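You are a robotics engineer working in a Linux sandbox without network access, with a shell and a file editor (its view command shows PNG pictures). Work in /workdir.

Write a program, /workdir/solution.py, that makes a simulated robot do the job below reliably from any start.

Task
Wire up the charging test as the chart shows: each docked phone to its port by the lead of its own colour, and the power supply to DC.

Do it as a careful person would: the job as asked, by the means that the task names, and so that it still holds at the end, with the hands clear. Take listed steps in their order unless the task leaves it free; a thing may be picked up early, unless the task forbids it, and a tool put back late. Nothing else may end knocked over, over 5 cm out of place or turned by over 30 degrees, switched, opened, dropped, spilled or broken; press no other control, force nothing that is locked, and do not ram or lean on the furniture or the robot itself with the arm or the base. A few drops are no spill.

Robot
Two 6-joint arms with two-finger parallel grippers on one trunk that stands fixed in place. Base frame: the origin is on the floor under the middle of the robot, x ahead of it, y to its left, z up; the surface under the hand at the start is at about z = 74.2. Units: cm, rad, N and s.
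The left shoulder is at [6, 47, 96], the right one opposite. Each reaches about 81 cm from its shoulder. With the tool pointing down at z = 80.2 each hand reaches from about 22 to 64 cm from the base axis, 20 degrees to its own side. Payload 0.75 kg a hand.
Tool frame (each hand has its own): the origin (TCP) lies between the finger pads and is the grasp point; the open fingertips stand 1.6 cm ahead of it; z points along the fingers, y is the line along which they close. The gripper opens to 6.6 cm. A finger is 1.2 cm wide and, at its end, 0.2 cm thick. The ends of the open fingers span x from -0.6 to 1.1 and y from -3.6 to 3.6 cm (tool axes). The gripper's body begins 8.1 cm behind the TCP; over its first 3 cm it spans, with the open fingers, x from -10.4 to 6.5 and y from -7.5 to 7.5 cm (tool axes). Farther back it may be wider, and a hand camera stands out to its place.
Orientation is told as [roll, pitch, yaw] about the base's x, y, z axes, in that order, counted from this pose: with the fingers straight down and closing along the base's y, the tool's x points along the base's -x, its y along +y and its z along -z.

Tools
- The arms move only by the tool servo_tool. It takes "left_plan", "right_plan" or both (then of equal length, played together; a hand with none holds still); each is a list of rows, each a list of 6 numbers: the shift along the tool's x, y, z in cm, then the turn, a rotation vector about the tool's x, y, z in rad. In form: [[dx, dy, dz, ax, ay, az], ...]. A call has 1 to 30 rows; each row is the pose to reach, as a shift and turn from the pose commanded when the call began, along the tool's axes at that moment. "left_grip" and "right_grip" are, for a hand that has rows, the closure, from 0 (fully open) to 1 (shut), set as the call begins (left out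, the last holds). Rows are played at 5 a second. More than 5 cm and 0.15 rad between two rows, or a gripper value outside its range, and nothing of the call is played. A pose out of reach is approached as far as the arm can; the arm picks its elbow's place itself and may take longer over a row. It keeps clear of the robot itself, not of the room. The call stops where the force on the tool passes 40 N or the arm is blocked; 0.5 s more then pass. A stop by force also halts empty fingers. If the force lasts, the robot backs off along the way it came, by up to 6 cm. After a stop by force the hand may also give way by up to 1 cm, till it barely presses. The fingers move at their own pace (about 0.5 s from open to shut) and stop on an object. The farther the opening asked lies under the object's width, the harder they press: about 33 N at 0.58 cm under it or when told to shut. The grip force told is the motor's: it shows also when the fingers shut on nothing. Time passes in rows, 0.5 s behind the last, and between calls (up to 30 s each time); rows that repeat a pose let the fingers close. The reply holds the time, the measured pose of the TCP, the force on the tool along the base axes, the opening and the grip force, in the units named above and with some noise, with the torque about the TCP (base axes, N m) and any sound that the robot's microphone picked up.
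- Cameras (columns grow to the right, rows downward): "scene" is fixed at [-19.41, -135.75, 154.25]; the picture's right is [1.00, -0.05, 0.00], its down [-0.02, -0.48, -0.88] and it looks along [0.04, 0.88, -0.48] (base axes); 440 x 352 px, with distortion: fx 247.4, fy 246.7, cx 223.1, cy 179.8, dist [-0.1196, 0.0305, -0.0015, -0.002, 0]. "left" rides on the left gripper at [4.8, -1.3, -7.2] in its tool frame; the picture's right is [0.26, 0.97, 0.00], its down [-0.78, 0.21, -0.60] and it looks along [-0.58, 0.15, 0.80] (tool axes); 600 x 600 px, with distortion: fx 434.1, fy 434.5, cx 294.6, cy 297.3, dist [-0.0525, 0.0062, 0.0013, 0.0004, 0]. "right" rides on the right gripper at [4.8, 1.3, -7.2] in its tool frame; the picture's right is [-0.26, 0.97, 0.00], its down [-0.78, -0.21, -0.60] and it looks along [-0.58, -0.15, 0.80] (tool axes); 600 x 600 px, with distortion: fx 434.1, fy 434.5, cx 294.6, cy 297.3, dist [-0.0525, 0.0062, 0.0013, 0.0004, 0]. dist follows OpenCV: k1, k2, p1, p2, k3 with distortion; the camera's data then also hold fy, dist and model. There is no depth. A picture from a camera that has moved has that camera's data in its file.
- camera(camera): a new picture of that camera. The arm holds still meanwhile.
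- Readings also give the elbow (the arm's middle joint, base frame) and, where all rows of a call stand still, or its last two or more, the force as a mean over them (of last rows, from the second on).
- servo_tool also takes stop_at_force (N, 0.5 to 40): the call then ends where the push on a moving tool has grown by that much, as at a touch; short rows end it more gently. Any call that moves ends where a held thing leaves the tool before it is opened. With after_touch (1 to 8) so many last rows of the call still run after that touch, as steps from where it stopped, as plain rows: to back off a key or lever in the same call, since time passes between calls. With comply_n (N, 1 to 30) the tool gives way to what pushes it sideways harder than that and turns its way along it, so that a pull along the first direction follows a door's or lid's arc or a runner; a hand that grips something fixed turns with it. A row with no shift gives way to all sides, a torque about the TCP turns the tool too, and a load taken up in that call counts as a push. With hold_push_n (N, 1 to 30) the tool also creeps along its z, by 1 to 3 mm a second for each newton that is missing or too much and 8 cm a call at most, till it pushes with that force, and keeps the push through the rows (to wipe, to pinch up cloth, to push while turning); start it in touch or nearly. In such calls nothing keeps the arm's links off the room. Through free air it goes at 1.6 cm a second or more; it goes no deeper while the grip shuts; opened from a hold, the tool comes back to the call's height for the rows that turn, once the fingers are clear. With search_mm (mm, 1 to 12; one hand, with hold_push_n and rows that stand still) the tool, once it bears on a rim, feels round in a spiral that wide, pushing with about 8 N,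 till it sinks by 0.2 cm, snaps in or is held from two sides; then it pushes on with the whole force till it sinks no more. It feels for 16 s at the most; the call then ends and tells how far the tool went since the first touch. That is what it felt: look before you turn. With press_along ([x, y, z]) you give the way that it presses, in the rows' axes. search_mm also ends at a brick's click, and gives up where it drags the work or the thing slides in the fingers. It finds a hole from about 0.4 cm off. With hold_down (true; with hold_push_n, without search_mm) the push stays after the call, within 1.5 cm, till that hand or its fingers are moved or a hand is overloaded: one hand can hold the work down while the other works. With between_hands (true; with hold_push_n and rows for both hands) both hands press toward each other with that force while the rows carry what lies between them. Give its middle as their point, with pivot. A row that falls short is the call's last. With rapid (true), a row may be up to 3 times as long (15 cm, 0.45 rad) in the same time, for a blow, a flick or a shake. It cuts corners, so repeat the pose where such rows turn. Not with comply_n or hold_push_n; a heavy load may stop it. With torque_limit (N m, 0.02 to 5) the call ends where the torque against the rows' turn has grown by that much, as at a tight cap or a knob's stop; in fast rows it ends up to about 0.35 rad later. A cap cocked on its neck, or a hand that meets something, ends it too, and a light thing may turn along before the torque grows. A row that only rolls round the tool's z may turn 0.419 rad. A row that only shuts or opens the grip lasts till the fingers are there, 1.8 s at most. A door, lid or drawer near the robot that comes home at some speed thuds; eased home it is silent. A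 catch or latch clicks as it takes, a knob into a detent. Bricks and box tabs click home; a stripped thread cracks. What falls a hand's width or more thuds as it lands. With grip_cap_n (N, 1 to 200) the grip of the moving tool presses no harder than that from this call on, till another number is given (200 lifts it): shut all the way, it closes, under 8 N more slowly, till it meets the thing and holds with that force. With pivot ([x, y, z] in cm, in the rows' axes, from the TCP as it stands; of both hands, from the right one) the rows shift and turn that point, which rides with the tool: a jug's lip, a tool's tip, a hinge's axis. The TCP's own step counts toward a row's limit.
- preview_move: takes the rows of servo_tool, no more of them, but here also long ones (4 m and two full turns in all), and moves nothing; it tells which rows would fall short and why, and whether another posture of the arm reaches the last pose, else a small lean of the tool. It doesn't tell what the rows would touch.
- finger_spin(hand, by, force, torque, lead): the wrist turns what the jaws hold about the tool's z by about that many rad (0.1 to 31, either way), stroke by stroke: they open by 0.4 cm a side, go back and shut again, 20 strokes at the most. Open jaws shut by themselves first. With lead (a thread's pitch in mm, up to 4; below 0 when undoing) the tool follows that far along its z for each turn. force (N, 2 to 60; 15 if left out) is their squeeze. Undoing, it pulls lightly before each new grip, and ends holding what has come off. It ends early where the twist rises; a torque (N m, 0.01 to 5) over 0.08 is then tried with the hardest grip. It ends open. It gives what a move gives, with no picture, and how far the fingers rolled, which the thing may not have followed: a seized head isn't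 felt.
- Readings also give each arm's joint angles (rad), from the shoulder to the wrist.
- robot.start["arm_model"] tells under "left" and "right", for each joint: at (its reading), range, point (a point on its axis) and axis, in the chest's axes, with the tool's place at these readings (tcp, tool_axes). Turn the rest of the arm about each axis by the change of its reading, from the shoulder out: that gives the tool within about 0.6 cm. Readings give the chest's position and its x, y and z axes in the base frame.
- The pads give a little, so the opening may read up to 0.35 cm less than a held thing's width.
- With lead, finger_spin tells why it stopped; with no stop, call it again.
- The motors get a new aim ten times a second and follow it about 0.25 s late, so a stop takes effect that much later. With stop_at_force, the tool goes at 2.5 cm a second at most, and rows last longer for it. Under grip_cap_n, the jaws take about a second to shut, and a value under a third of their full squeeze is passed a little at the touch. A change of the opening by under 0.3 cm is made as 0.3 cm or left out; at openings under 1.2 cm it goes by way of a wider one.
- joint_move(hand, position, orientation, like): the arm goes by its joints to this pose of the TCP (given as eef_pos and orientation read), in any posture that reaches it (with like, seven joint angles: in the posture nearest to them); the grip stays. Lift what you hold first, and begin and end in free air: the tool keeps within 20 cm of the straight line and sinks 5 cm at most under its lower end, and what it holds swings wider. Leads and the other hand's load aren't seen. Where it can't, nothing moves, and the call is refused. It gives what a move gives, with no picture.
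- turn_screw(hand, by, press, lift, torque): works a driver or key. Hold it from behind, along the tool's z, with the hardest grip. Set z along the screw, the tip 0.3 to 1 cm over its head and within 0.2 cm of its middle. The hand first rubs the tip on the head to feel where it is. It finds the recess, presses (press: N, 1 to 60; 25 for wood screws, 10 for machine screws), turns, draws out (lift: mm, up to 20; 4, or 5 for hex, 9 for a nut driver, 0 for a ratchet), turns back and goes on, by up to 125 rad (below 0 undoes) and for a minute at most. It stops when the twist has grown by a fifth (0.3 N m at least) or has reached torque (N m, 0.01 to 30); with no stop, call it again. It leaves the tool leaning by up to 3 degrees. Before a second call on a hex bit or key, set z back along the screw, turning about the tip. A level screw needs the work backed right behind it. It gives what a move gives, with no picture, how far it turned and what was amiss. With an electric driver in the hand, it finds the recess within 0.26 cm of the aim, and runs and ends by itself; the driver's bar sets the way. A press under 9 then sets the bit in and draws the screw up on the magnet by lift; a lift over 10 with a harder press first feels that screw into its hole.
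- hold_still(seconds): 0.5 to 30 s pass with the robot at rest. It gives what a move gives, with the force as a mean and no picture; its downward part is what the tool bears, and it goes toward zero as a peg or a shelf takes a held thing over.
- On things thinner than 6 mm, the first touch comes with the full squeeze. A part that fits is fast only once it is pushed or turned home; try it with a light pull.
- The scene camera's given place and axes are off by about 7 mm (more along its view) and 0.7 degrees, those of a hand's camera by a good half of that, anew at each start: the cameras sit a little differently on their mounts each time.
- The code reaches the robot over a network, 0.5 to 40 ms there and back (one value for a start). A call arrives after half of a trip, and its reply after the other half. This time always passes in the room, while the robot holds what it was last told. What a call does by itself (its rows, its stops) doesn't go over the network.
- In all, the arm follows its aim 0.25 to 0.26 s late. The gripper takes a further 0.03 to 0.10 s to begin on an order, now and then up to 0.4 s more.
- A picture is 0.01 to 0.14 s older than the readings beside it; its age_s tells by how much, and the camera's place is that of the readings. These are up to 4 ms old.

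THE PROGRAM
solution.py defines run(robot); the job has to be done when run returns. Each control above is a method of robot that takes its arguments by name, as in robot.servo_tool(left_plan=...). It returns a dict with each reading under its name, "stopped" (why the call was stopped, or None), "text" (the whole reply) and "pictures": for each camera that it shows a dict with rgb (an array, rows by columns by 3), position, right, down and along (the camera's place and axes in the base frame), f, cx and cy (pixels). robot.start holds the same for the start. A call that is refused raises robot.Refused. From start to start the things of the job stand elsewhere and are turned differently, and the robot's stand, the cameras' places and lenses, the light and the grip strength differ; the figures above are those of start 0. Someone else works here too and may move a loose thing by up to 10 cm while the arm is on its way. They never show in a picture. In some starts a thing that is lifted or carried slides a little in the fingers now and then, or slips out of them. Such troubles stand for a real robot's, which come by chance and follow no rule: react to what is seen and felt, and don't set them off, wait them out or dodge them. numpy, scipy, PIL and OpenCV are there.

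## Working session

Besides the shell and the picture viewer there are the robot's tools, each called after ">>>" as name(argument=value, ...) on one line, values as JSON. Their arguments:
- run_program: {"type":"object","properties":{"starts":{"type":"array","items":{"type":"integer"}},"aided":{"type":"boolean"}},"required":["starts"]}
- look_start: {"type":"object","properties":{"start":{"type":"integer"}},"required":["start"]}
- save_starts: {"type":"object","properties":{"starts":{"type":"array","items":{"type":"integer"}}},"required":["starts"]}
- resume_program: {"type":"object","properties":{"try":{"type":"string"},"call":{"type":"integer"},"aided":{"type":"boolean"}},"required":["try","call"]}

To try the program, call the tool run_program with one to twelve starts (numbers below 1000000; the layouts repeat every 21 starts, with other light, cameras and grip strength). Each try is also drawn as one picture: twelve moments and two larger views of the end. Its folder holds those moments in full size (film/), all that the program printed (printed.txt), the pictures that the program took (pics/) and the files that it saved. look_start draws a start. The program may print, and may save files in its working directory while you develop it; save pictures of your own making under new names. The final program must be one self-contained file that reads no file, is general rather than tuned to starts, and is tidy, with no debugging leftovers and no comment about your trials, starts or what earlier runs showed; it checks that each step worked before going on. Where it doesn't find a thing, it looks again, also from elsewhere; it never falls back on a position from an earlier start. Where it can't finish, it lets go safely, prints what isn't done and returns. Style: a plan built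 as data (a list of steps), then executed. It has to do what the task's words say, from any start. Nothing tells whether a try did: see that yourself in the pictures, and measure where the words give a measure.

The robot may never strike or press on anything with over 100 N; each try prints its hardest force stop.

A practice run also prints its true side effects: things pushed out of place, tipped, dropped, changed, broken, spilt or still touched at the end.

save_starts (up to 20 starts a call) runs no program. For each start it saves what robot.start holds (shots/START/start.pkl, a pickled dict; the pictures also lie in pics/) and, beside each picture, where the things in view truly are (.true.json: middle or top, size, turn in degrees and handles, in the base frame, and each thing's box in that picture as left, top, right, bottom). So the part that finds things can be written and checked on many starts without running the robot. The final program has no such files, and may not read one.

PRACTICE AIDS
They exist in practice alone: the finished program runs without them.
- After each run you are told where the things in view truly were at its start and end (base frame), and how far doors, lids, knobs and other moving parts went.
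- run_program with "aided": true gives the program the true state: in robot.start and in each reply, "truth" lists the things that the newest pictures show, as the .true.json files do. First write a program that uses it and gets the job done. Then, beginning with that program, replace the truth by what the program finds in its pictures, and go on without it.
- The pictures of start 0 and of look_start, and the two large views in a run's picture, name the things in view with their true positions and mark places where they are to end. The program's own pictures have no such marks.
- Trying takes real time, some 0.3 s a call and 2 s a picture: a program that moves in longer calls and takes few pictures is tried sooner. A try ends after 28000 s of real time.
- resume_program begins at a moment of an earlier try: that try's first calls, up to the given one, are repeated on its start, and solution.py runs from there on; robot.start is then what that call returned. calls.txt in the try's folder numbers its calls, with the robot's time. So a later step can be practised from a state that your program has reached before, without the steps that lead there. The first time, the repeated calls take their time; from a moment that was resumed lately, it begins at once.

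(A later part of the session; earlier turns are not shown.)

```bash
cd /workdir/dev; wc -l src/*.py; cat src/9_job.py
```

```text
  104 src/1_geometry.py
  227 src/2_pictures.py
  126 src/3_shapes.py
  260 src/4_arm.py
   96 src/5_calibration.py
  295 src/6_plugs.py
   73 src/7_chart.py
  258 src/8_ways.py
  648 src/9_job.py
 2087 total
# ------------------------------------------------------------ knowing the bench

PLUGS = {colour: [Plug(colour, "slim"), Plug(colour, "wide")] for colour in HUES}
PLUGS["black"] = [Plug("black", "round")]
SURVEY = [((-22, 28, 23), 0, -15), ((-21, 8, 24), 0, 0), ((-16, 6, 11), 25, 20), ((-14, 26, 11), 25, -35)]
SWEEP = grid([-20, -8], [-40, -24, -8, 8, 24, 40], [0])
CHART_SPOTS = CHART_MIDDLE + grid([6], [-10, -20, 0, -28, 8]) @ [CHART_UP, Y]


class Bench:
    """Looks at the bench, and remembers which plugs are home and where the others were last seen."""

    def __init__(self, robot):
        self.robot = robot
        self.arms = [Arm(robot, name) for name in HANDS]
        self.calibration = Calibration(self.arms)
        self.sightings, self.home, self.ajar, self.latched = [], [], {}, {}
        self.phones = {colour: np.zeros(len(DOCKS)) for colour in HUES}
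        self.rows = {}

    @property
    def boxes(self):
        """What the fingers must keep off: the rig, and the plugs in it with the stiff ends of their leads."""
        plugs = [[apply(link.socket, [(-5, -1, -0.6), (0, 1, 0.6)])] for link in self.home + list(self.ajar)]
        return np.vstack([RIG_BOXES] + plugs)

    @property
    def pops(self):
        """How often a plug has been heard to come out of a socket."""
        return sum(arm.pops for arm in self.arms)

    def use(self, arm):
        """Gets the other arm out of this one's way."""
        for other in self.arms:
            if other is not arm:
                other.park()
        return arm

    def nearest_arm(self, point):
        return max(self.arms, key=lambda arm: arm.slack(tool_pose(point, (0, 0, 0))))

    def look(self, arm):
        view = arm.view()
        self.calibration.see_rig(arm, view)
        return view

    def look_at(self, arm, point, distance, tilt=0):
        """A view of a point from above, or as much more from the front as the arm's reach needs."""
        poses = [arm.vantage(point, distance, (tilt + more) * DEG) for more in (0, 8, 16, 24)]
        self.use(arm).travel(next((pose for pose in poses if arm.slack(pose) > 0), poses[-1]), opening=OPEN_WIDTH)
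        if not arm.near(arm.aim):
            arm.reset()
        return self.look(arm)

    def take_in(self, arm, view):
        """Learns all that a view with an open hand shows. Tells whether it shows the rig."""
        self.calibration.see_fingers(arm, view)
        if not self.calibration.see_rig(arm, view):
            return False
        for colour, counts in dock_colours(view).items():
            self.phones[colour] += counts
        self.note_rows(view)
        if view.camera[2, 3] > 22:
            for colour in PLUGS:
                self.note(view, colour)
        return True

    def survey(self):
        """Calibrates each arm on the rig, noting all else on the way. Returns each phone's dock."""
        found = {arm: int(self.take_in(arm, arm.view(self.robot.start["pictures"][arm.name]))) for arm in self.arms}
        for aside in (0, 8, -8):
            for arm in [arm for arm in self.arms if aside == 0 or found[arm] < 3]:
                for place, tilt, yaw in SURVEY:
                    place = np.add(place, aside * Y) * [1, arm.side, 1]
                    place[2] = place[2] if found[arm] > 1 else max(place[2], 22)
                    self.use(arm).travel(tool_pose(place, (0, -tilt * DEG, arm.side * yaw * DEG)))
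                    found[arm] += self.take_in(arm, arm.view())
        phones = pair_off(self.phones, DOCKS, 6)
        if min(found.values()) < 3 or phones is None:
            raise Trouble("the cameras do not make out the charger and the docked phones")
        return phones

    def note_rows(self, view):
        for colour, likenesses in read_rows(view).items():
            if likenesses.max() > self.rows.get(colour, np.zeros(1)).max():
                self.rows[colour] = likenesses

    def read_chart(self):
        """The port that the chart gives for each colour."""
        views = [(arm, spot, 50) for spot in CHART_SPOTS for arm in self.arms]
        views.sort(key=lambda view: -min(view[0].slack(view[0].vantage(*view[1:], 45 * DEG)), 2))
        while not pair_off(self.rows, DIGITS, 0.6):
            if not views:
                raise Trouble("the chart cannot be read")
            self.note_rows(self.look_at(*views.pop(0), 45))
        return pair_off(self.rows, DIGITS, 0.6)

    def loose(self, plug):
        """How many plugs of this sort are not in a socket."""
        return (2 if plug.colour == "black" else 1) - sum(link.plug is plug for link in self.home)

    def note(self, view, colour, expected=None):
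        """Remembers and returns the loose plugs of a colour in the view.

        An expected one may be half hidden, and a wide one that has rolled onto its edge looks like a slim one.
        """
        plugs = [plug for plug in PLUGS[colour] if self.loose(plug)]
        if not plugs:
            return []
        known = [old for old in self.sightings if old.plug.colour == colour]
        fresh = []
        for new in find_plugs(view, plugs, self.boxes, [old.place for old in known if old.score >= SURE]):
            on_mat = abs(new.place[1]) < MAT_SIDE and MAT_FRONT - 3 < new.place[0] < -0.8
            in_place = expected and np.linalg.norm(new.place - expected.place) < 2.5
            if in_place and (new.score < 0.7 or expected.score == CERTAIN and new.plug is not expected.plug):
                turned = abs(wrap(heading(new.pose) - heading(expected.pose))) > 2
                fresh.append(Sighting(expected.plug, expected.pose if turned else new.pose, max(new.score, SURE)))
            elif on_mat or new.score > 0.7:
                fresh.append(new)
        self.forget(expected, *(old for old in known if old.gone_from(view)))
        for new in reversed(fresh):
            only = new.score > 0.8 and self.loose(new.plug) == 1
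            same = [old for old in self.sightings if old.plug.colour == colour
                    and (np.linalg.norm(new.place - old.place) < 2 or only and old.plug is new.plug)]
            if new.score >= SURE or all(old.score < SURE for old in same):
                self.forget(*same)
                self.sightings.append(new)
        return fresh

    def forget(self, *sightings):
        self.sightings = [kept for kept in self.sightings if all(kept is not other for other in sightings)]

    def known(self, plug, least=SURE):
        """The likeliest sightings of the loose plugs of this sort."""
        sightings = [seen for seen in self.sightings if seen.plug is plug and seen.score >= least]
        return sorted(sightings, key=lambda seen: -seen.score)[:self.loose(plug)]

    def recall(self, link, least=SURE):
        """The likeliest sighting of the link's plug; of a lead's two like ends, the one to the link's side."""
        return max(self.known(link.plug, least), key=lambda seen: link.side * seen.place[1], default=None)

    def sweep(self, colour, near):
        """Looks over the mat for plugs of a colour, one view at a time, outward from this point."""
        for point in sorted(SWEEP, key=lambda point: np.linalg.norm(point - near)):
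            yield self.note(self.look_at(self.nearest_arm(point), point, 28), colour)

    def locate(self, link):
        """A fresh sighting of the link's plug from above, with its view."""
        plug, known = link.plug, self.recall(link)
        sweep = self.sweep(plug.colour, known.place if known else link.socket[:3, 3])
        for _ in range(len(SWEEP) + 8):
            if len(self.known(plug)) < self.loose(plug) and next(sweep, None) is not None:
                continue
            known = self.recall(link, FAINT)
            if known is None:
                break
            count = len(self.known(plug, FAINT))
            choice = choose_grasp(self.arms, known, link.seat, self.boxes)
            view = self.look_at(choice[0].arm if choice else self.nearest_arm(known.place), known.place, 22)
            fresh = self.note(view, plug.colour, known)
            for colour in PLUGS.keys() - {plug.colour}:
                self.note(view, colour)
            known = self.recall(link, FAINT)
            if any(known is sighting for sighting in fresh) and len(self.known(plug, FAINT)) >= count:
                return known, view
        raise Hopeless("it is nowhere to be seen")

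    def clear_place(self, grasp, link, sighting, view=None, **limits):
        """A clear place on the mat to which this grasp can bring a plug, and from which it can be plugged in."""
        tethers = [other.socket[:3, 3] for other in self.home if other.plug.colour == link.plug.colour]
        places, costs = resting_places(self.arms, grasp, link.seat, grasp.drawn(sighting.level), tethers, **limits)
        view = view or self.look_at(grasp.arm, np.median(places[:, :3, 3], axis=0) + 2 * X, 27)
        room = grid(np.arange(-3.5, 3.1, 0.25), np.arange(-2.6, 2.7, 0.2), [-0.2])
        weights = np.exp(-0.5 * ((room[:, 0] / 2) ** 2 + (room[:, 1] / 1.8) ** 2))
        points = np.array([apply(pose, room) for pose in places])
        blocked = np.maximum(view.at(clutter_in(view), points), 0.2 * (1 - view.at(view.clear, points)))
        for index in np.argsort(costs + 40 * blocked @ weights / weights.sum()):
            if grasp.strain(places[index], self.boxes) < np.inf:
                return places[index]
        raise Trouble("there is no place to set it down")

    def inspect(self, link, arm=None):
        """Looks whether the link's plug is home, stands out of its socket, or is not there. Returns the view.

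        One that cannot be made out counts as home if it snapped in and nothing has popped out since.
        """
        self.ajar.pop(link, None)
        self.home = [other for other in self.home if other is not link]
        point = link.seat[:3, 3] - X
        for aside in (0, 4, -4):
            view = self.look_at(arm if arm and not aside else self.nearest_arm(point), point + aside * Y, 18)
            seen = find_in_seat(view, link.plug, link.seat)
            if link.done_by(seen):
                self.ajar.pop(link, None)
                self.home.append(link)
                return view
            if link.begun_by(seen):
                self.ajar[link] = seen
        if link not in self.ajar and self.latched.get(link) == self.pops:
            self.home.append(link)
        return view

    def look_over(self, links):
        """Inspects all these links from left to right, with one view for neighbours where it serves."""
        view = None
        for link in sorted(links, key=lambda link: -link.socket[1, 3]):
            if view is None or link not in self.home or not link.done_by(find_in_seat(view, link.plug, link.seat)):
                view = self.inspect(link)


# --------------------------------------------------------------- handling plugs

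PUSHES = (4, 8, 12, 15, 17, 19, 21, 23, 25, 27, 30)
PLAIN = 0.6  # the share of a held plug's outline that shows when nothing hides it


class Hold:
    """A plug in a hand, with its pose in the tool's axes; lean makes up for the way the arm yields at a touch."""

    def __init__(self, bench, grasp, pose):
        self.bench, self.arm, self.plug = bench, grasp.arm, grasp.plug.between(grasp.arm.width)
        along = unit(pose[:3, 0] * [1, 0, 1])
        across = Y * np.sign(pose[1, 1])
        self.held = frame(pose[:3, 3] * [1, 0, 1], np.c_[along, across, np.cross(along, across)])
        self.cov = spread(inv(self.arm.mount) @ self.held, [0.1, 0.04, 0.08, 0.03, 0.05, 0.02])
        self.lean = np.array([0.06 * self.arm.side, 0.02])
        self.support, self.misses = 0.45, 0

    def check(self):
        if not self.plug.fills(self.arm.width):
            raise Trouble("it is no longer squarely in the fingers")

    def measure(self, doubt):
        """Finds the plug anew in a picture that shows it plainly; doubt is how far it may have slid."""
        self.check()
        arm, view = self.arm, self.bench.look(self.arm)
        sides = (int(np.sign(arm.mount[1, 3])),) if self.plug.colour in HUES else (1, -1)
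        mask_fingers(view, inv(arm.mount), arm.width, 2, sides)
        guess = inv(arm.mount) @ self.held
        slide = np.array([1, 0.2, 1, 0.2, 1, 0.2])
        pose, cov, support = refine(view, self.plug, guess, self.cov + spread(guess, slide * doubt))
        if support < PLAIN:
            wider = refine(view, self.plug, guess, self.cov + spread(guess, [0.3, 0.04, 0.2, 0.04, 0.2, 0.04]), True)
            if wider[2] > max(PLAIN, support + 0.08):
                pose, cov, support = wider
        if support > min(PLAIN, self.support):
            self.held, self.cov, self.support = arm.mount @ pose, cov, support
        self.misses = 0 if support > 0.45 else self.misses + 1
        if self.misses == 3:
            raise Trouble("it does not lie in the fingers as it should")

    def tool_for(self, socket, offset):
        """The tool's pose that puts the plug's tip this far from the socket, square to it."""
        return socket @ frame(offset) @ inv(self.held @ self.plug.nose)

    def tip(self, socket):
        return (inv(socket) @ self.arm.pose @ self.held @ self.plug.nose)[:3, 3]

    def check_way(self, socket):
        seated = self.tool_for(socket, self.plug.kind.tip * X)
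        blocked = meets(apply(seated, hand_points(self.arm.width)) - 0.3 * X, RIG_BOXES)
        if blocked or self.arm.slack(seated) < 0.1 or tool_angles(seated)[1] < -54 * DEG:
            raise Trouble("it has slid too far in the fingers")

    def approach(self, socket):
        """Brings the tip to the socket's mouth in a steady forward run. Tells whether it is centred there."""
        arm = self.arm
        arm.move(self.tool_for(socket, (-5, 0, 0.8)), self.tool_for(socket, (-3, 0, 0)), pace=1.2, rest=0)
        arm.nudge(np.r_[1.3, -self.tip(socket)[1:]])
        self.measure(0.06)
        self.check_way(socket)
        tip = self.tip(socket)
        for _ in range(16):
            arm.nudge(np.r_[0.22, np.clip(0.5 * (self.lean - tip[1:]), -0.12, 0.12)])
            before, tip = tip, self.tip(socket)
            if tip[0] > -0.05 or -0.2 < tip[0] < before[0] + 0.08:
                break
        self.check()
        self.lean -= 0.5 * np.clip(tip[1:], -0.15, 0.15)
        return tip[0] > -0.3 and np.abs(tip[1:]).max() < 0.15

    def push(self, socket):
        """Pushes straight in, harder and harder, until the plug snaps home or strays; then eases off."""
        arm, start = self.arm, self.arm.pose
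        lag, first = arm.aim - arm.joints, self.tip(socket)[0]
        depth, level, stops = first, 0, 0
        while level < len(PUSHES) and stops < 3 and not arm.snapped:
            follow = arm.joints_for(shifted(start, max(depth - first, 0) * X), arm.joints) + lag
< truncated lines 300-309 >
...    arm.glide(arm.joints + (0 if arm.snapped else lag), rest=2)

    def withdraw(self, socket):
        """Draws the tip back out of the socket. Tells whether it came."""
        for _ in range(4):
            self.arm.nudge(-1.5 * X)
            if self.tip(socket)[0] < -0.8:
                return True
        self.arm.glide(self.arm.joints)
        return self.tip(socket)[0] < 0.2

    def plug_in(self, link, sighting):
        """Returns once the link's socket has taken the plug. One that had to be pulled out may have slid far."""
        arm, socket = self.arm, link.socket
        self.measure(0.3 if sighting.in_socket else 0.03)
        self.check_way(socket)
        arm.travel(self.tool_for(socket, (-5.5, 0, 3)), 8, pace=2.5)
        arm.snapped = False
        for _ in range(5):
            self.measure(0.04)
            if self.approach(socket):
                self.push(socket)
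            if arm.snapped or not self.withdraw(socket):
                self.bench.latched[link] = self.bench.pops if arm.snapped else None
                return
            arm.move(self.tool_for(socket, (-5.5, 0, 1.5)), pace=1)
        raise Trouble("it does not go in")


def let_go(arm):
    arm.grip(arm.width + 0.8)
    back = -arm.pose[:3, 2] * [1, 1, 0]
    arm.move(shifted(arm.aimed, 3 * Z), shifted(arm.pose, 8 * Z + 4 * back), pace=1.5)


def lower(arm, goal, height=6):
    """Carries what the hand holds, at this height, to where the tool has this pose just over the mat."""
    arm.travel(shifted(goal, 2 * Z), height, pace=2.5)
    arm.move(shifted(arm.aimed, goal[:3, 3] - arm.pose[:3, 3]), pace=0.7)


def tip_over(bench, grasp, place, way):
    """Sets down a plug that was taken standing on its edge, leaning to this side so that it falls flat."""
    if place is None:
        raise Trouble("it is not squarely in the fingers")
    poses = [shifted(place, roll * Z) @ frame(turn=way * roll * X) for roll in (0.6, 0.4, 0.2)]
    lower(grasp.arm, next((pose for pose in poses if grasp.strain(pose, bench.boxes) < np.inf), place) @ grasp.tool)


def abandon(bench, grasp, start):
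    """Lays whatever the hand still holds back where it came from, but clear of the sockets."""
    arm, held = grasp.arm, grasp.arm.width > 0.03
    pose = start @ frame(-1.5 * X) if held else arm.pose @ inv(grasp.tool)
    place = lying(grasp.plug, (np.clip(pose[0, 3], -22, -8), pose[1, 3]), heading(pose))
    bench.sightings.append(Sighting(grasp.plug, place, CERTAIN))
    try:
        if held:
            if arm.pose[0, 3] > -6:
                arm.nudge(-3 * X)
            lower(arm, place @ grasp.tool, 9)
    finally:
        let_go(arm)


def slacken(bench, grasp, pose):
    """Moves a plug that is held askew back along its lead, which eases the twist on it."""
    back = -3 * pose[:3, 0]
    if grasp.strain(shifted(pose, back), bench.boxes) < np.inf and pose[0, 3] + back[0] > MAT_FRONT:
        grasp.arm.nudge(back + 0.2 * Z)


def take(bench, grasp, sighting):
    """Closes in on a plug by sight and shuts the fingers on it. Returns its pose in the tool's axes."""
    arm, seen = grasp.arm, sighting
    goal, up = grasp.pose_of(seen) @ grasp.tool, Z
    arm.travel(shifted(goal, 4 * Z), 10, opening=grasp.opening)
    if not arm.near(arm.aim):
        raise Trouble("the hand did not get there")
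    if grasp.by_body:
        seen, cov = find_again(bench.look(arm), seen)
        goal, up = grasp.suited_to(seen, bench.boxes)
    arm.move(shifted(goal, 2.5 * up), shifted(goal, 1.2 * up), pace=1.5)
    if grasp.by_body:
        seen, _ = find_again(bench.look(arm), seen, cov)
        goal, up = grasp.suited_to(seen, bench.boxes)
    arm.correct(shifted(goal, np.clip((arm.pose - goal)[2, 3], 0.8, 1.1) * up))
    arm.settle(goal)
    arm.grip(0)
    least, most = (0.55, 2 * grasp.half + 0.6) if grasp.by_body else (0.02, 0.7)
    if not least < arm.width < most:
        raise Trouble("the fingers did not close on it")
    return inv(arm.pose) @ seen.pose


def tow(arm, way, tilt=0.0):
    """Pulls what the hand holds this far, bit by bit and without bearing down; eases off if it does not follow."""
    for _ in range(4):
        if arm.force[2] > 0:
            arm.nudge(min(0.2 + 0.05 * arm.force[2], 0.8) * Z)
    start, aimed = arm.pose, arm.aimed
    for part in np.linspace(0, 1, int(np.linalg.norm(way) / 1.8) + 2)[1:]:
        arm.move(shifted(aimed, part * way) @ frame(turn=-part * tilt * Y), pace=1, rest=0)
        if (shifted(start, part * way) - arm.pose)[:3, 3] @ unit(way) > 2.4 and -arm.force @ unit(way) > 13:
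            arm.glide(arm.joints)
            raise Trouble("it is held fast")


def unplug(arm, point):
    """Pulls the plug at this point straight out of its socket, harder and harder."""
    posture, start = arm.joints, arm.pose
    for force in PUSHES:
        arm.press(posture, -force, point, 2)
        if (start - arm.pose)[0, 3] > 1.1:
            arm.move(shifted(start, -3.5 * X), pace=1)
            return
    arm.glide(arm.joints)
    raise Trouble("it does not come out")


def pick_up(bench, grasp, sighting):
    """Takes a plug, draws it out of whatever it is in or under, and lifts it. Returns its pose in the tool's axes."""
    arm = bench.use(grasp.arm)
    try:
        held = take(bench, grasp, sighting)
        if grasp.by_body and arm.width > 2 * grasp.half + 0.03:
            slacken(bench, grasp, sighting.level)
            raise Trouble("it did not lie flat")
        if sighting.in_socket:
            unplug(arm, sighting.place + 1.5 * X)
        elif grasp.drag:
            tow(arm, (grasp.drawn(sighting.level) - sighting.level)[:3, 3] + 0.2 * Z)
        arm.move(shifted(arm.aimed, (4.9 + 0.6 * max(-grasp.spot[0, 3], 0)) * Z), pace=1.3)
    except Trouble:
        if sighting.score <= SURE and arm.width < 0.55:
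            bench.forget(sighting)
        let_go(arm)
        raise
    bench.forget(sighting)
    return held


@contextmanager
def carrying(bench, grasp, sighting):
    """Picks a plug up and lets go of it afterwards; after any trouble, back where it came from."""
    held = pick_up(bench, grasp, sighting)
    try:
        yield held
    except Trouble:
        abandon(bench, grasp, grasp.drawn(sighting.level))
        raise
    let_go(grasp.arm)


# -------------------------------------------------------------------- the job

MOST_GOES, MOST_FAILURES, ROUNDS = 10, 4, 3
REARED = 75 * DEG  # the hand reaches highest with its fingers pointing ahead


@dataclass(eq=False)
class Link:
    """A plug and the socket it belongs in; of a lead's two like ends, it is the one to this side."""
    plug: Plug
    name: str
    socket: np.ndarray
    side: int = 1

    def __str__(self):
        return f"{self.plug} into {self.name}"

    @property
    def seat(self):
        return self.socket @ frame(-self.plug.kind.half[0] * X)

    def done_by(self, sighting):
        return sighting.score > SURE and np.linalg.norm(sighting.place - self.seat[:3, 3]) < 0.25

    def begun_by(self, sighting):
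        tip = (inv(self.socket) @ sighting.pose @ self.plug.nose)[:3, 3]
        return sighting.score > SURE and tip[0] > -0.2 and np.abs(tip[1:]).max() < 0.5


def harm(bench, first, later):
    """How likely the first link's lead is to fall across the later link's plug, to twist it or to drag it away."""
    moved, waiting = bench.recall(first), bench.recall(later)
    if first is later or moved is None or waiting is None:
        return 0.0
    parts = np.linspace(0, 1, 30)
    start, end = first.socket[:2, 3] - (3, 0), apply(moved.level, -11 * X)[:2]
    misses = np.linalg.norm(start + parts[:, None] * (end - start) - waiting.place[:2], axis=1)
    cover = np.max(np.exp(-0.5 * (misses / (2.5 + 1.5 * parts)) ** 2) * np.interp(parts, [0, 0.4], [3, 1]))
    if first.plug.colour != later.plug.colour:
        return cover
    stop = handover(bench.arms, waiting, later.seat)
    loops = (moved.place[1] - waiting.place[1]) * (first.socket[1, 3] - later.socket[1, 3]) < 0
    span = 0 if stop is None else max(np.linalg.norm(stop - first.socket[:3, 3]) - 15, 0)
    twist_risk = (3 if loops else 1) * (0.8 * (stop is not None) + 0.0045 * span ** 2)
    return cover + twist_risk + 0.04 * max(np.linalg.norm(waiting.place - first.socket[:3, 3]) - 25, 0)


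def tidiest(bench, links):
    """The links in the order in which the fewest loose plugs get buried."""
    harms = np.array([[harm(bench, first, later) for later in links] for first in links])
    orders = np.array(list(itertools.permutations(range(len(links)))))
    first, later = np.triu_indices(len(links), 1)
    hands = np.array([bench.nearest_arm(link.socket[:3, 3]).side for link in links])
    costs = harms[orders[:, first], orders[:, later]].sum(1) + 0.005 * np.abs(np.diff(hands[orders])).sum(1)
    return [links[index] for index in orders[np.argmin(costs)]]


def wiring(phones, chart):
    """The links to make: both ends of the phones' leads, and both ends of the supply's."""
    def port(plug, name):
        return Link(plug, f"port {name}", frame((CHARGER[0][0], PORTS[name], PORT_Z)))

    leads = []
    for colour, name in chart.items():
        slim, wide = PLUGS[colour]
        leads += [Link(slim, f"the {colour} phone", frame((0, phones[colour], DOCK_SOCKET_Z))), port(wide, name)]
    plug, = PLUGS["black"]
    return leads, [port(plug, "DC"), Link(plug, "the supply", frame((SUPPLY[0][0], OUTLET, OUTLET_Z)), side=-1)]


def choose(bench, arms, link, failed=(), detour=2.0):
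    """Where the link's plug is, a view of it, how to take it, and whether it can then be plugged in at once."""
    sighting, view = (bench.ajar.pop(link), None) if link in bench.ajar else bench.locate(link)
    around = view and Surroundings(view, sighting)
    choice = choose_grasp(arms, sighting, link.seat, bench.boxes, around, failed, detour)
    if choice is None:
        raise Hopeless("no hand can get at it")
    return (sighting, view, *choice)


def handle(bench, link, sighting, view, grasp, place, go=0):
    """Takes a plug and lays it at this place; with no place, plugs it in unless it was standing on its edge."""
    arm = grasp.arm
    with carrying(bench, grasp, sighting) as held:
        if grasp.by_body and not link.plug.fills(arm.width):
            place = bench.clear_place(grasp, link, sighting, view, least=6) if place is None and view else place
            tip_over(bench, grasp, place, (-1) ** go)
        elif place is None:
            Hold(bench, grasp, held).plug_in(link, sighting)
        else:
            lower(arm, place @ grasp.tool)
    if place is None:
        bench.inspect(link, arm)
    else:
        bench.sightings.append(Sighting(link.plug, place, CERTAIN))


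def lay_aside(bench, link):
    """Lays a plug of the supply's lead where the phones' leads will not come down on it."""
    leftmost = OUTLET + 2 + 3.5 * link.side
    sighting, view, grasp, _ = choose(bench, [bench.nearest_arm((-14, leftmost, 0))], link, detour=0)
    handle(bench, link, sighting, view, grasp, bench.clear_place(grasp, link, sighting, leftmost=leftmost))


def draw_out(bench, link, mate):
    """Frees a plug that is lost or tangled: unplugs its lead's other end, lifts the lead clear, and lays it out."""
    bench.forget(*bench.known(link.plug, FAINT))
    bench.home.remove(mate)
    bench.ajar[mate] = Sighting(mate.plug, mate.seat, CERTAIN, in_socket=True)
    try:
        sighting, _, grasp, _ = choose(bench, bench.arms, mate, detour=np.inf)
        arm, sides = grasp.arm, [y for y in range(-34, 35) if abs(y) > 15 and abs(y - mate.seat[1, 3]) > 8]
        tops = [tool_pose((-9, y, LEAD + 4), (0, -REARED, 0)) for y in sides]
        top = min(tops, key=lambda pose: arm.strain(pose, 2) + 0.05 * abs((pose - link.socket)[1, 3]))
        with carrying(bench, grasp, sighting) as held:
            tow(arm, (top - arm.pose)[:3, 3], REARED - grasp.tilt)
            arm.move(frame((-22, top[1, 3], 26)) @ grasp.tool, pace=1.5)
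            Hold(bench, grasp, held).plug_in(mate, sighting)
    except Trouble as trouble:
        print(f"drawing out the {link.plug}: {trouble}")
    bench.inspect(mate)


def work_at(bench, link):
    """Has goes at a link until its plug is seen to be home, or too many in a row have failed."""
    failed = []
    for go in range(MOST_GOES):
        if link in bench.home or len(failed) == MOST_FAILURES:
            return
        grasp = None
        try:
            sighting, view, grasp, direct = choose(bench, bench.arms, link, failed, 2 + 0.5 * go)
            place = None if direct else bench.clear_place(grasp, link, sighting)
            handle(bench, link, sighting, view, grasp, place, go)
            failed.clear()
        except Trouble as trouble:
            print(f"{link}: {trouble}")
            if isinstance(trouble, Hopeless):
                return
            failed += [grasp] if grasp else []


def connect(bench, link):
    """Makes a link; if its plug cannot be had as it lies, by way of the lead's other end."""
    work_at(bench, link)
    mate = next((other for other in bench.home if other.plug.colour == link.plug.colour), None)
    if mate and link not in bench.home:
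        draw_out(bench, link, mate)
        work_at(bench, mate)
        work_at(bench, link)


def review(bench, links):
    """Looks over these links, and makes good what is amiss."""
    bench.look_over(links)
    for _ in range(ROUNDS):
        if any(link not in bench.home for link in links):
            for link in links:
                connect(bench, link)
            bench.look_over(links)


def stand_clear(_, arm):
    arm.park()


def make_plan(bench, leads, power):
    """The steps, each an action and what it acts on: first the phones are wired up, then the supply."""
    leads = tidiest(bench, leads)
    in_the_way = sum(harm(bench, link, power[0]) for link in leads) > 1.5
    return ([(lay_aside, link) for link in reversed(power) if in_the_way and bench.recall(link).place[1] > OUTLET + 4]
            + [(connect, link) for link in leads] + [(review, leads)]
            + [(connect, link) for link in power] + [(review, leads + power)])


def execute(bench, plan):
    """Does the steps in their order, each once more if it is stopped."""
    for action, subject in plan:
        for _ in range(2):
            try:
                action(bench, subject)
                break
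            except Trouble as trouble:
                print(f"{action.__name__}: {trouble}")


def run(robot):
    bench = Bench(robot)
    leads, power, plan = [], [], []
    try:
        leads, power = wiring(bench.survey(), bench.read_chart())
        plan = make_plan(bench, leads, power)
    except Trouble as trouble:
        print("Not done: any of the wiring, as", trouble)
    execute(bench, plan + [(stand_clear, arm) for arm in bench.arms])
    for link in leads + power:
        if link not in bench.home:
            print("Not done:", link)
```

```bash
cd /workdir/dev; cat src/4_arm.py
```

```text
# ------------------------------------------------------------------- the arms

OPEN_WIDTH = 6.6
PARK = np.array([30.0, 42.0, 100.0])
BEFORE_STAND = (22.5, 0, 76)
CLEAR_SIGHT = unit([-0.3, 0, 0.95])
JOINT_STIFFNESS = np.array([74, 400, 290, 50, 110, 8.0]) * 100
MOST_LAG = 7.6  # an arm that trails its aim by more counts as blocked


class Chain:
    """One arm's kinematics, from the robot's own model."""

    def __init__(self, model, chest):
        self.moving = [i for i, axis in enumerate(model["axis"]) if np.linalg.norm(axis) > 0.5]
        self.zero = np.array(model["at"])[self.moving]
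        self.limits = np.array(model["range"])[self.moving]
        self.axes = unit(np.array(model["axis"])[self.moving]) @ chest[:3, :3].T
        self.points = apply(chest, np.array(model["point"])[self.moving])
        self.tool = chest @ frame(model["tcp"], Rotation.from_matrix(np.array(model["tool_axes"]).T).as_matrix())
        self.shoulder = self.points[1]
        self.wrist = apply(inv(self.tool), self.points[4])
        self.upper, self.lower = np.linalg.norm(np.diff(self.points[[1, 2, 4]], axis=0), axis=1)
        farthest = frame(turn=self.axes[1] * (self.limits[1, 1] - self.zero[1]))
        self.most_lean = np.arccos(unit(apply(farthest, self.points[2] - self.shoulder))[2])

    def forward(self, joints):
        """The tool's pose, and its shift and turn for each joint's turn."""
        turn, shift, axes, points = np.eye(3), np.zeros(3), [], []
        for axis, point, angle in zip(self.axes, self.points, joints - self.zero):
            axes.append(turn @ axis)
            points.append(turn @ point + shift)
            link = cv2.Rodrigues(axis * angle)[0]
            shift, turn = shift + turn @ (point - link @ point), turn @ link
        pose = frame(shift, turn) @ self.tool
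        return pose, np.vstack([np.cross(axes, pose[:3, 3] - points).T, np.transpose(axes)])

    def inverse(self, goal, joints):
        for _ in range(40):
            pose, jacobian = self.forward(joints)
            error = np.r_[goal[:3, 3] - pose[:3, 3], twist(goal @ inv(pose))[3:]]
            if np.abs(error).max() < 1e-5:
                break
            step = np.linalg.lstsq(jacobian, error, rcond=None)[0]
            joints = joints + step * min(1, 0.3 / np.abs(step).max())
        return joints

    def leeway(self, poses, offsets):
        """For tool poses: how much farther the arm could reach, and how far it is from locking or meeting its stand."""
        away = (poses @ np.r_[self.wrist, 1])[..., :3] - self.shoulder
        out, up, lean = np.hypot(away[..., 0], away[..., 1]), away[..., 2], self.most_lean + offsets[1]
        slack = self.lower - np.hypot(out - self.upper * np.sin(lean), up - self.upper * np.cos(lean))
        far = np.hypot(out, up)
        corner = (self.lower ** 2 + far ** 2 - self.upper ** 2) / (2 * self.lower * far)
        slope = np.arctan2(up, out) - np.arccos(np.minimum(corner, 1))
        ahead = unit(away * [1, 1, 0])
        aside, closing, fingers = np.cross(Z, ahead), poses[..., :3, 1], poses[..., :3, 2]
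        bend = np.sin(slope) * (fingers * ahead).sum(-1) - np.cos(slope) * fingers[..., 2] - max(offsets[4], 0)
        sideways = np.abs((fingers * aside).sum(-1))
        roll = np.arccos(np.clip((closing * aside).sum(-1), -1, 1)) + np.arctan2(sideways, bend)
        room = (poses[..., :3, 3] - BEFORE_STAND) @ (1, 0, 0.8) - 6.5 * np.maximum(fingers[..., 0], 0)
        return slack, np.min([bend + 3.5 * sideways ** 2 - 0.17, 2.9 - roll, 0.1 * room], axis=0)

    def angles(self, pose):
        """Roll, pitch and yaw, the yaw within half a turn of the way the arm points."""
        angles, away = tool_angles(pose), apply(pose, self.wrist) - self.shoulder
        bearing = np.arctan2(away[1], away[0])
        angles[2] = bearing + wrap(angles[2] - bearing)
        return angles


class Arm:
    """One arm with its camera. Its poses are in rig axes, and as true as the calibration is."""

    def __init__(self, robot, name):
        start = robot.start
        self.robot, self.name, self.side = robot, name, 1 if name == "left" else -1
        chest = frame(start["chest position"], Rotation.from_matrix(np.array(start["chest axes"]).T).as_matrix())
        self.chain = Chain(start["arm_model"][name], chest)
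        self.snapped, self.pops = False, 0
        self.base = np.eye(4)
        self.read(start)
        self.aim = self.joints
        self.told_mount = inv(self.chain.forward(self.joints)[0]) @ View(start["pictures"][name]).told
        self.errors = np.zeros(12)
        self.parked = False

    def read(self, reply):
        pose = tool_pose(reply[self.name + "_eef_pos"], reply[self.name + "_orientation"])
        self.joints = self.chain.inverse(pose, np.array(reply[self.name + "_joint angles"])[self.chain.moving])
        self.width = reply[self.name + "_width"]
        self.force = self.base[:3, :3] @ reply[self.name + "_ft_force"]
        self.snapped |= "snap" in str(reply.get("heard"))
        self.pops += "pop" in str(reply.get("heard"))

    @property
    def mount(self):
        return self.told_mount @ untwist(self.errors[6:])

    @property
    def pose(self):
        return self.pose_at(self.joints)

    @property
    def aimed(self):
        return self.pose_at(self.aim)

    def near(self, joints):
        """Whether the hand, in free air, is as near this posture as soft joints explain."""
        miss = twist(inv(self.pose_at(joints)) @ self.pose)
        return np.linalg.norm(miss[:3]) < 4 and np.linalg.norm(miss[3:]) < 0.2

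    def pose_at(self, joints):
        return self.base @ self.chain.forward(joints + self.errors[:6])[0]

    def joints_for(self, pose, near):
        return self.chain.inverse(inv(self.base) @ pose, near + self.errors[:6]) - self.errors[:6]

    def leeway(self, poses):
        return self.chain.leeway(inv(self.base) @ poses, self.errors)

    def slack(self, pose):
        return self.leeway(pose)[0]

    def strain(self, poses, beyond=np.inf):
        """How awkward poses are for the arm, by its reach and its wrist; this much more if beyond either."""
        slack, ease = self.leeway(poses)
        cost = np.interp(slack, [-20, 0.35, 0.9, 2.2, 15], [12, 1.6, 0.65, 0, -0.15]) + 2.5 * np.maximum(0.28 - ease, 0)
        return cost + np.where((slack > 0.35) & (ease > 0), 0, beyond)

    def serves(self, pose):
        """Whether the hand gets to this pose, and can turn from there to straight ahead the short way round."""
        return self.strain(pose) < np.inf and abs(self.chain.angles(inv(self.base) @ pose)[2]) < np.pi

    def feasible(self, place, angles):
        """The tool at this place and these angles of the base, drawn within reach and tilted less if need be."""
        for pitch in np.r_[np.arange(angles[1], 0, 0.01), max(angles[1], 0)]:
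            pose = self.base @ tool_pose(place, (angles[0], pitch, angles[2]))
            slack, ease = self.leeway(pose)
            if ease > -0.04:
                break
        inward = unit(apply(self.base, self.chain.shoulder) - apply(pose, self.chain.wrist))
        return shifted(pose, max(0.2 - slack, 0) * inward)

    def vantage(self, target, distance, tilt):
        """The tool's pose from which the camera has this point in clear sight."""
        pose = tool_pose(target, (0, -tilt, 0))
        return pose @ frame(-self.mount[:3, 3] - distance * CLEAR_SIGHT)

    def give(self, force, point):
        """How far the soft joints give way while the tool puts this force on this point."""
        jacobian = self.chain.forward(self.joints + self.errors[:6])[1]
        wrench = np.array([force, np.cross(point - self.pose[:3, 3], force)]) @ self.base[:3, :3]
        return jacobian.T @ wrench.ravel() / JOINT_STIFFNESS

    def order(self, control, **arguments):
        try:
            reply = control(**arguments)
        except self.robot.Refused as refusal:
            raise Trouble(f"a move was refused: {refusal}") from refusal
        self.read(reply)
        return reply

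    def play(self, path, opening=None):
        """Moves through these joint postures, one a row. Tells whether it got to the end, or next to it."""
        grip = {} if opening is None else {self.name + "_grip": float(np.clip(1 - opening / OPEN_WIDTH, 0, 1))}
        self.parked = False
        for first in range(0, len(path), 30):
            part = path[first:first + 30]
            origin = inv(self.chain.forward(self.aim)[0])
            rows = [twist(origin @ self.chain.forward(joints)[0]).tolist() for joints in part]
            reply = self.order(self.robot.servo_tool, **{self.name + "_plan": rows}, **grip)
            if reply["stopped"] or "out of reach" in reply["text"]:
                self.aim = self.joints
                return not reply["stopped"] and self.near(path[-1])
            self.aim = self.chain.inverse(self.chain.forward(part[-1])[0], self.joints)
        return True

    def between(self, start, end, shift, turn):
        """Postures from one to another, with the tool at most this shift and turn apart.

        The shoulder of an outstretched arm has little strength to spare, so it turns slowly.
        """
        change = twist(inv(self.pose_at(start)) @ self.pose_at(end))
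        rates = 0.15, np.interp(start[1], [0.5, 1.0], [0.12, 0.04]), 0.15, 0.3, 0.3, 0.3
        parts = np.linalg.norm(change[:3]) / shift, np.linalg.norm(change[3:]) / turn, *np.abs(end - start) / rates
        return list(np.linspace(start, end, int(max(parts)) + 2)[1:])

    def glide(self, joints, rest=1):
        """Moves the aim to this posture nearby, all joints together."""
        return self.play(self.between(self.aim, joints, 2, 0.08) + [joints] * rest)

    def press(self, posture, force, point, rest, most_lag=MOST_LAG):
        """Aims so far beyond this posture that the tool puts this force on the point, as nearly along x as it can."""
        for aside in np.arange(0, 0.6, 0.04):
            aim = posture + self.give(force * (X - self.side * aside * Y), point)
            if np.linalg.norm((self.pose_at(aim) - self.pose)[:3, 3]) < most_lag:
                break
        return self.glide(aim, rest)

    def correct(self, goal):
        """Makes up for how far the soft joints have come to rest from this pose."""
        self.glide(self.aim + self.joints_for(goal, self.joints) - self.joints)

    def move(self, *poses, pace=3.5, rest=1, opening=None):
        """Moves the tool along straight lines through these poses, at pace cm a row."""
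        path = [self.aim]
        ends = [inv(self.base) @ pose for pose in (self.aimed, *poses)]
        ends = [np.r_[end[:3, 3], self.chain.angles(end)] for end in ends]
        for start, end in zip(ends, ends[1:]):
            change = end - start
            count = int(max(np.linalg.norm(change[:3]) / pace, np.linalg.norm(change[3:]) / 0.11)) + 1
            for stop in np.linspace(start, end, count + 1)[1:]:
                path += self.between(path[-1], self.joints_for(self.feasible(stop[:3], stop[3:]), path[-1]), 4.8, 0.13)
        if not self.play(path[1:] + [path[-1]] * rest, opening):
            raise Trouble(f"the {self.name} arm was stopped on its way")

    def nudge(self, by, pace=1.0):
        self.move(shifted(self.aimed, by), pace=pace, rest=0)

    def settle(self, goal):
        """Comes down the last bit to this pose in spite of the joints' friction, and does not lean on the mat."""
        self.nudge((goal - self.pose)[:3, 3], pace=0.5)
        for _ in range(6):
            miss = (goal - self.pose)[:3, 3]
            if miss[2] > -0.12 or self.force[2] > 9:
                break
            self.nudge(np.clip(miss * [0.5, 0.5, 1.2], -0.4, 0.4))
        for _ in range(3):
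            if self.force[2] > 12:
                self.nudge(0.15 * Z)

    def travel(self, goal, height=12.0, **options):
        """Goes to a pose by way of at least this height."""
        over = [shifted(pose, (height - pose[2, 3]) * Z) for pose in (self.aimed, goal) if pose[2, 3] < height]
        self.move(*over, goal, **options)

    def reset(self):
        """Takes the arm up and then by its joints to its aim, whatever posture it has got into."""
        goal, like = self.aim, np.zeros(7)
        pose, like[self.chain.moving], self.aim = self.chain.forward(goal)[0], goal, self.joints
        self.nudge(max(14 - self.pose[2, 3], 0) * Z, pace=3)
        self.order(self.robot.joint_move, hand=self.name, position=pose[:3, 3].tolist(),
                   orientation=tool_angles(pose).tolist(), like=like.tolist())
        self.aim = self.joints

    def park(self):
        if not self.parked:
            self.travel(self.base @ tool_pose(PARK * [1, self.side, 1], (0, 0, 0)), 16, pace=4.5, opening=OPEN_WIDTH)
            self.parked = True

    def grip(self, opening):
        self.play([self.aim] * 4, opening)

    def view(self, picture=None):
        view = View(picture or self.robot.camera(camera=self.name)["pictures"][self.name])
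        mask_fingers(view, inv(self.mount), self.width, 6)
        return view
```

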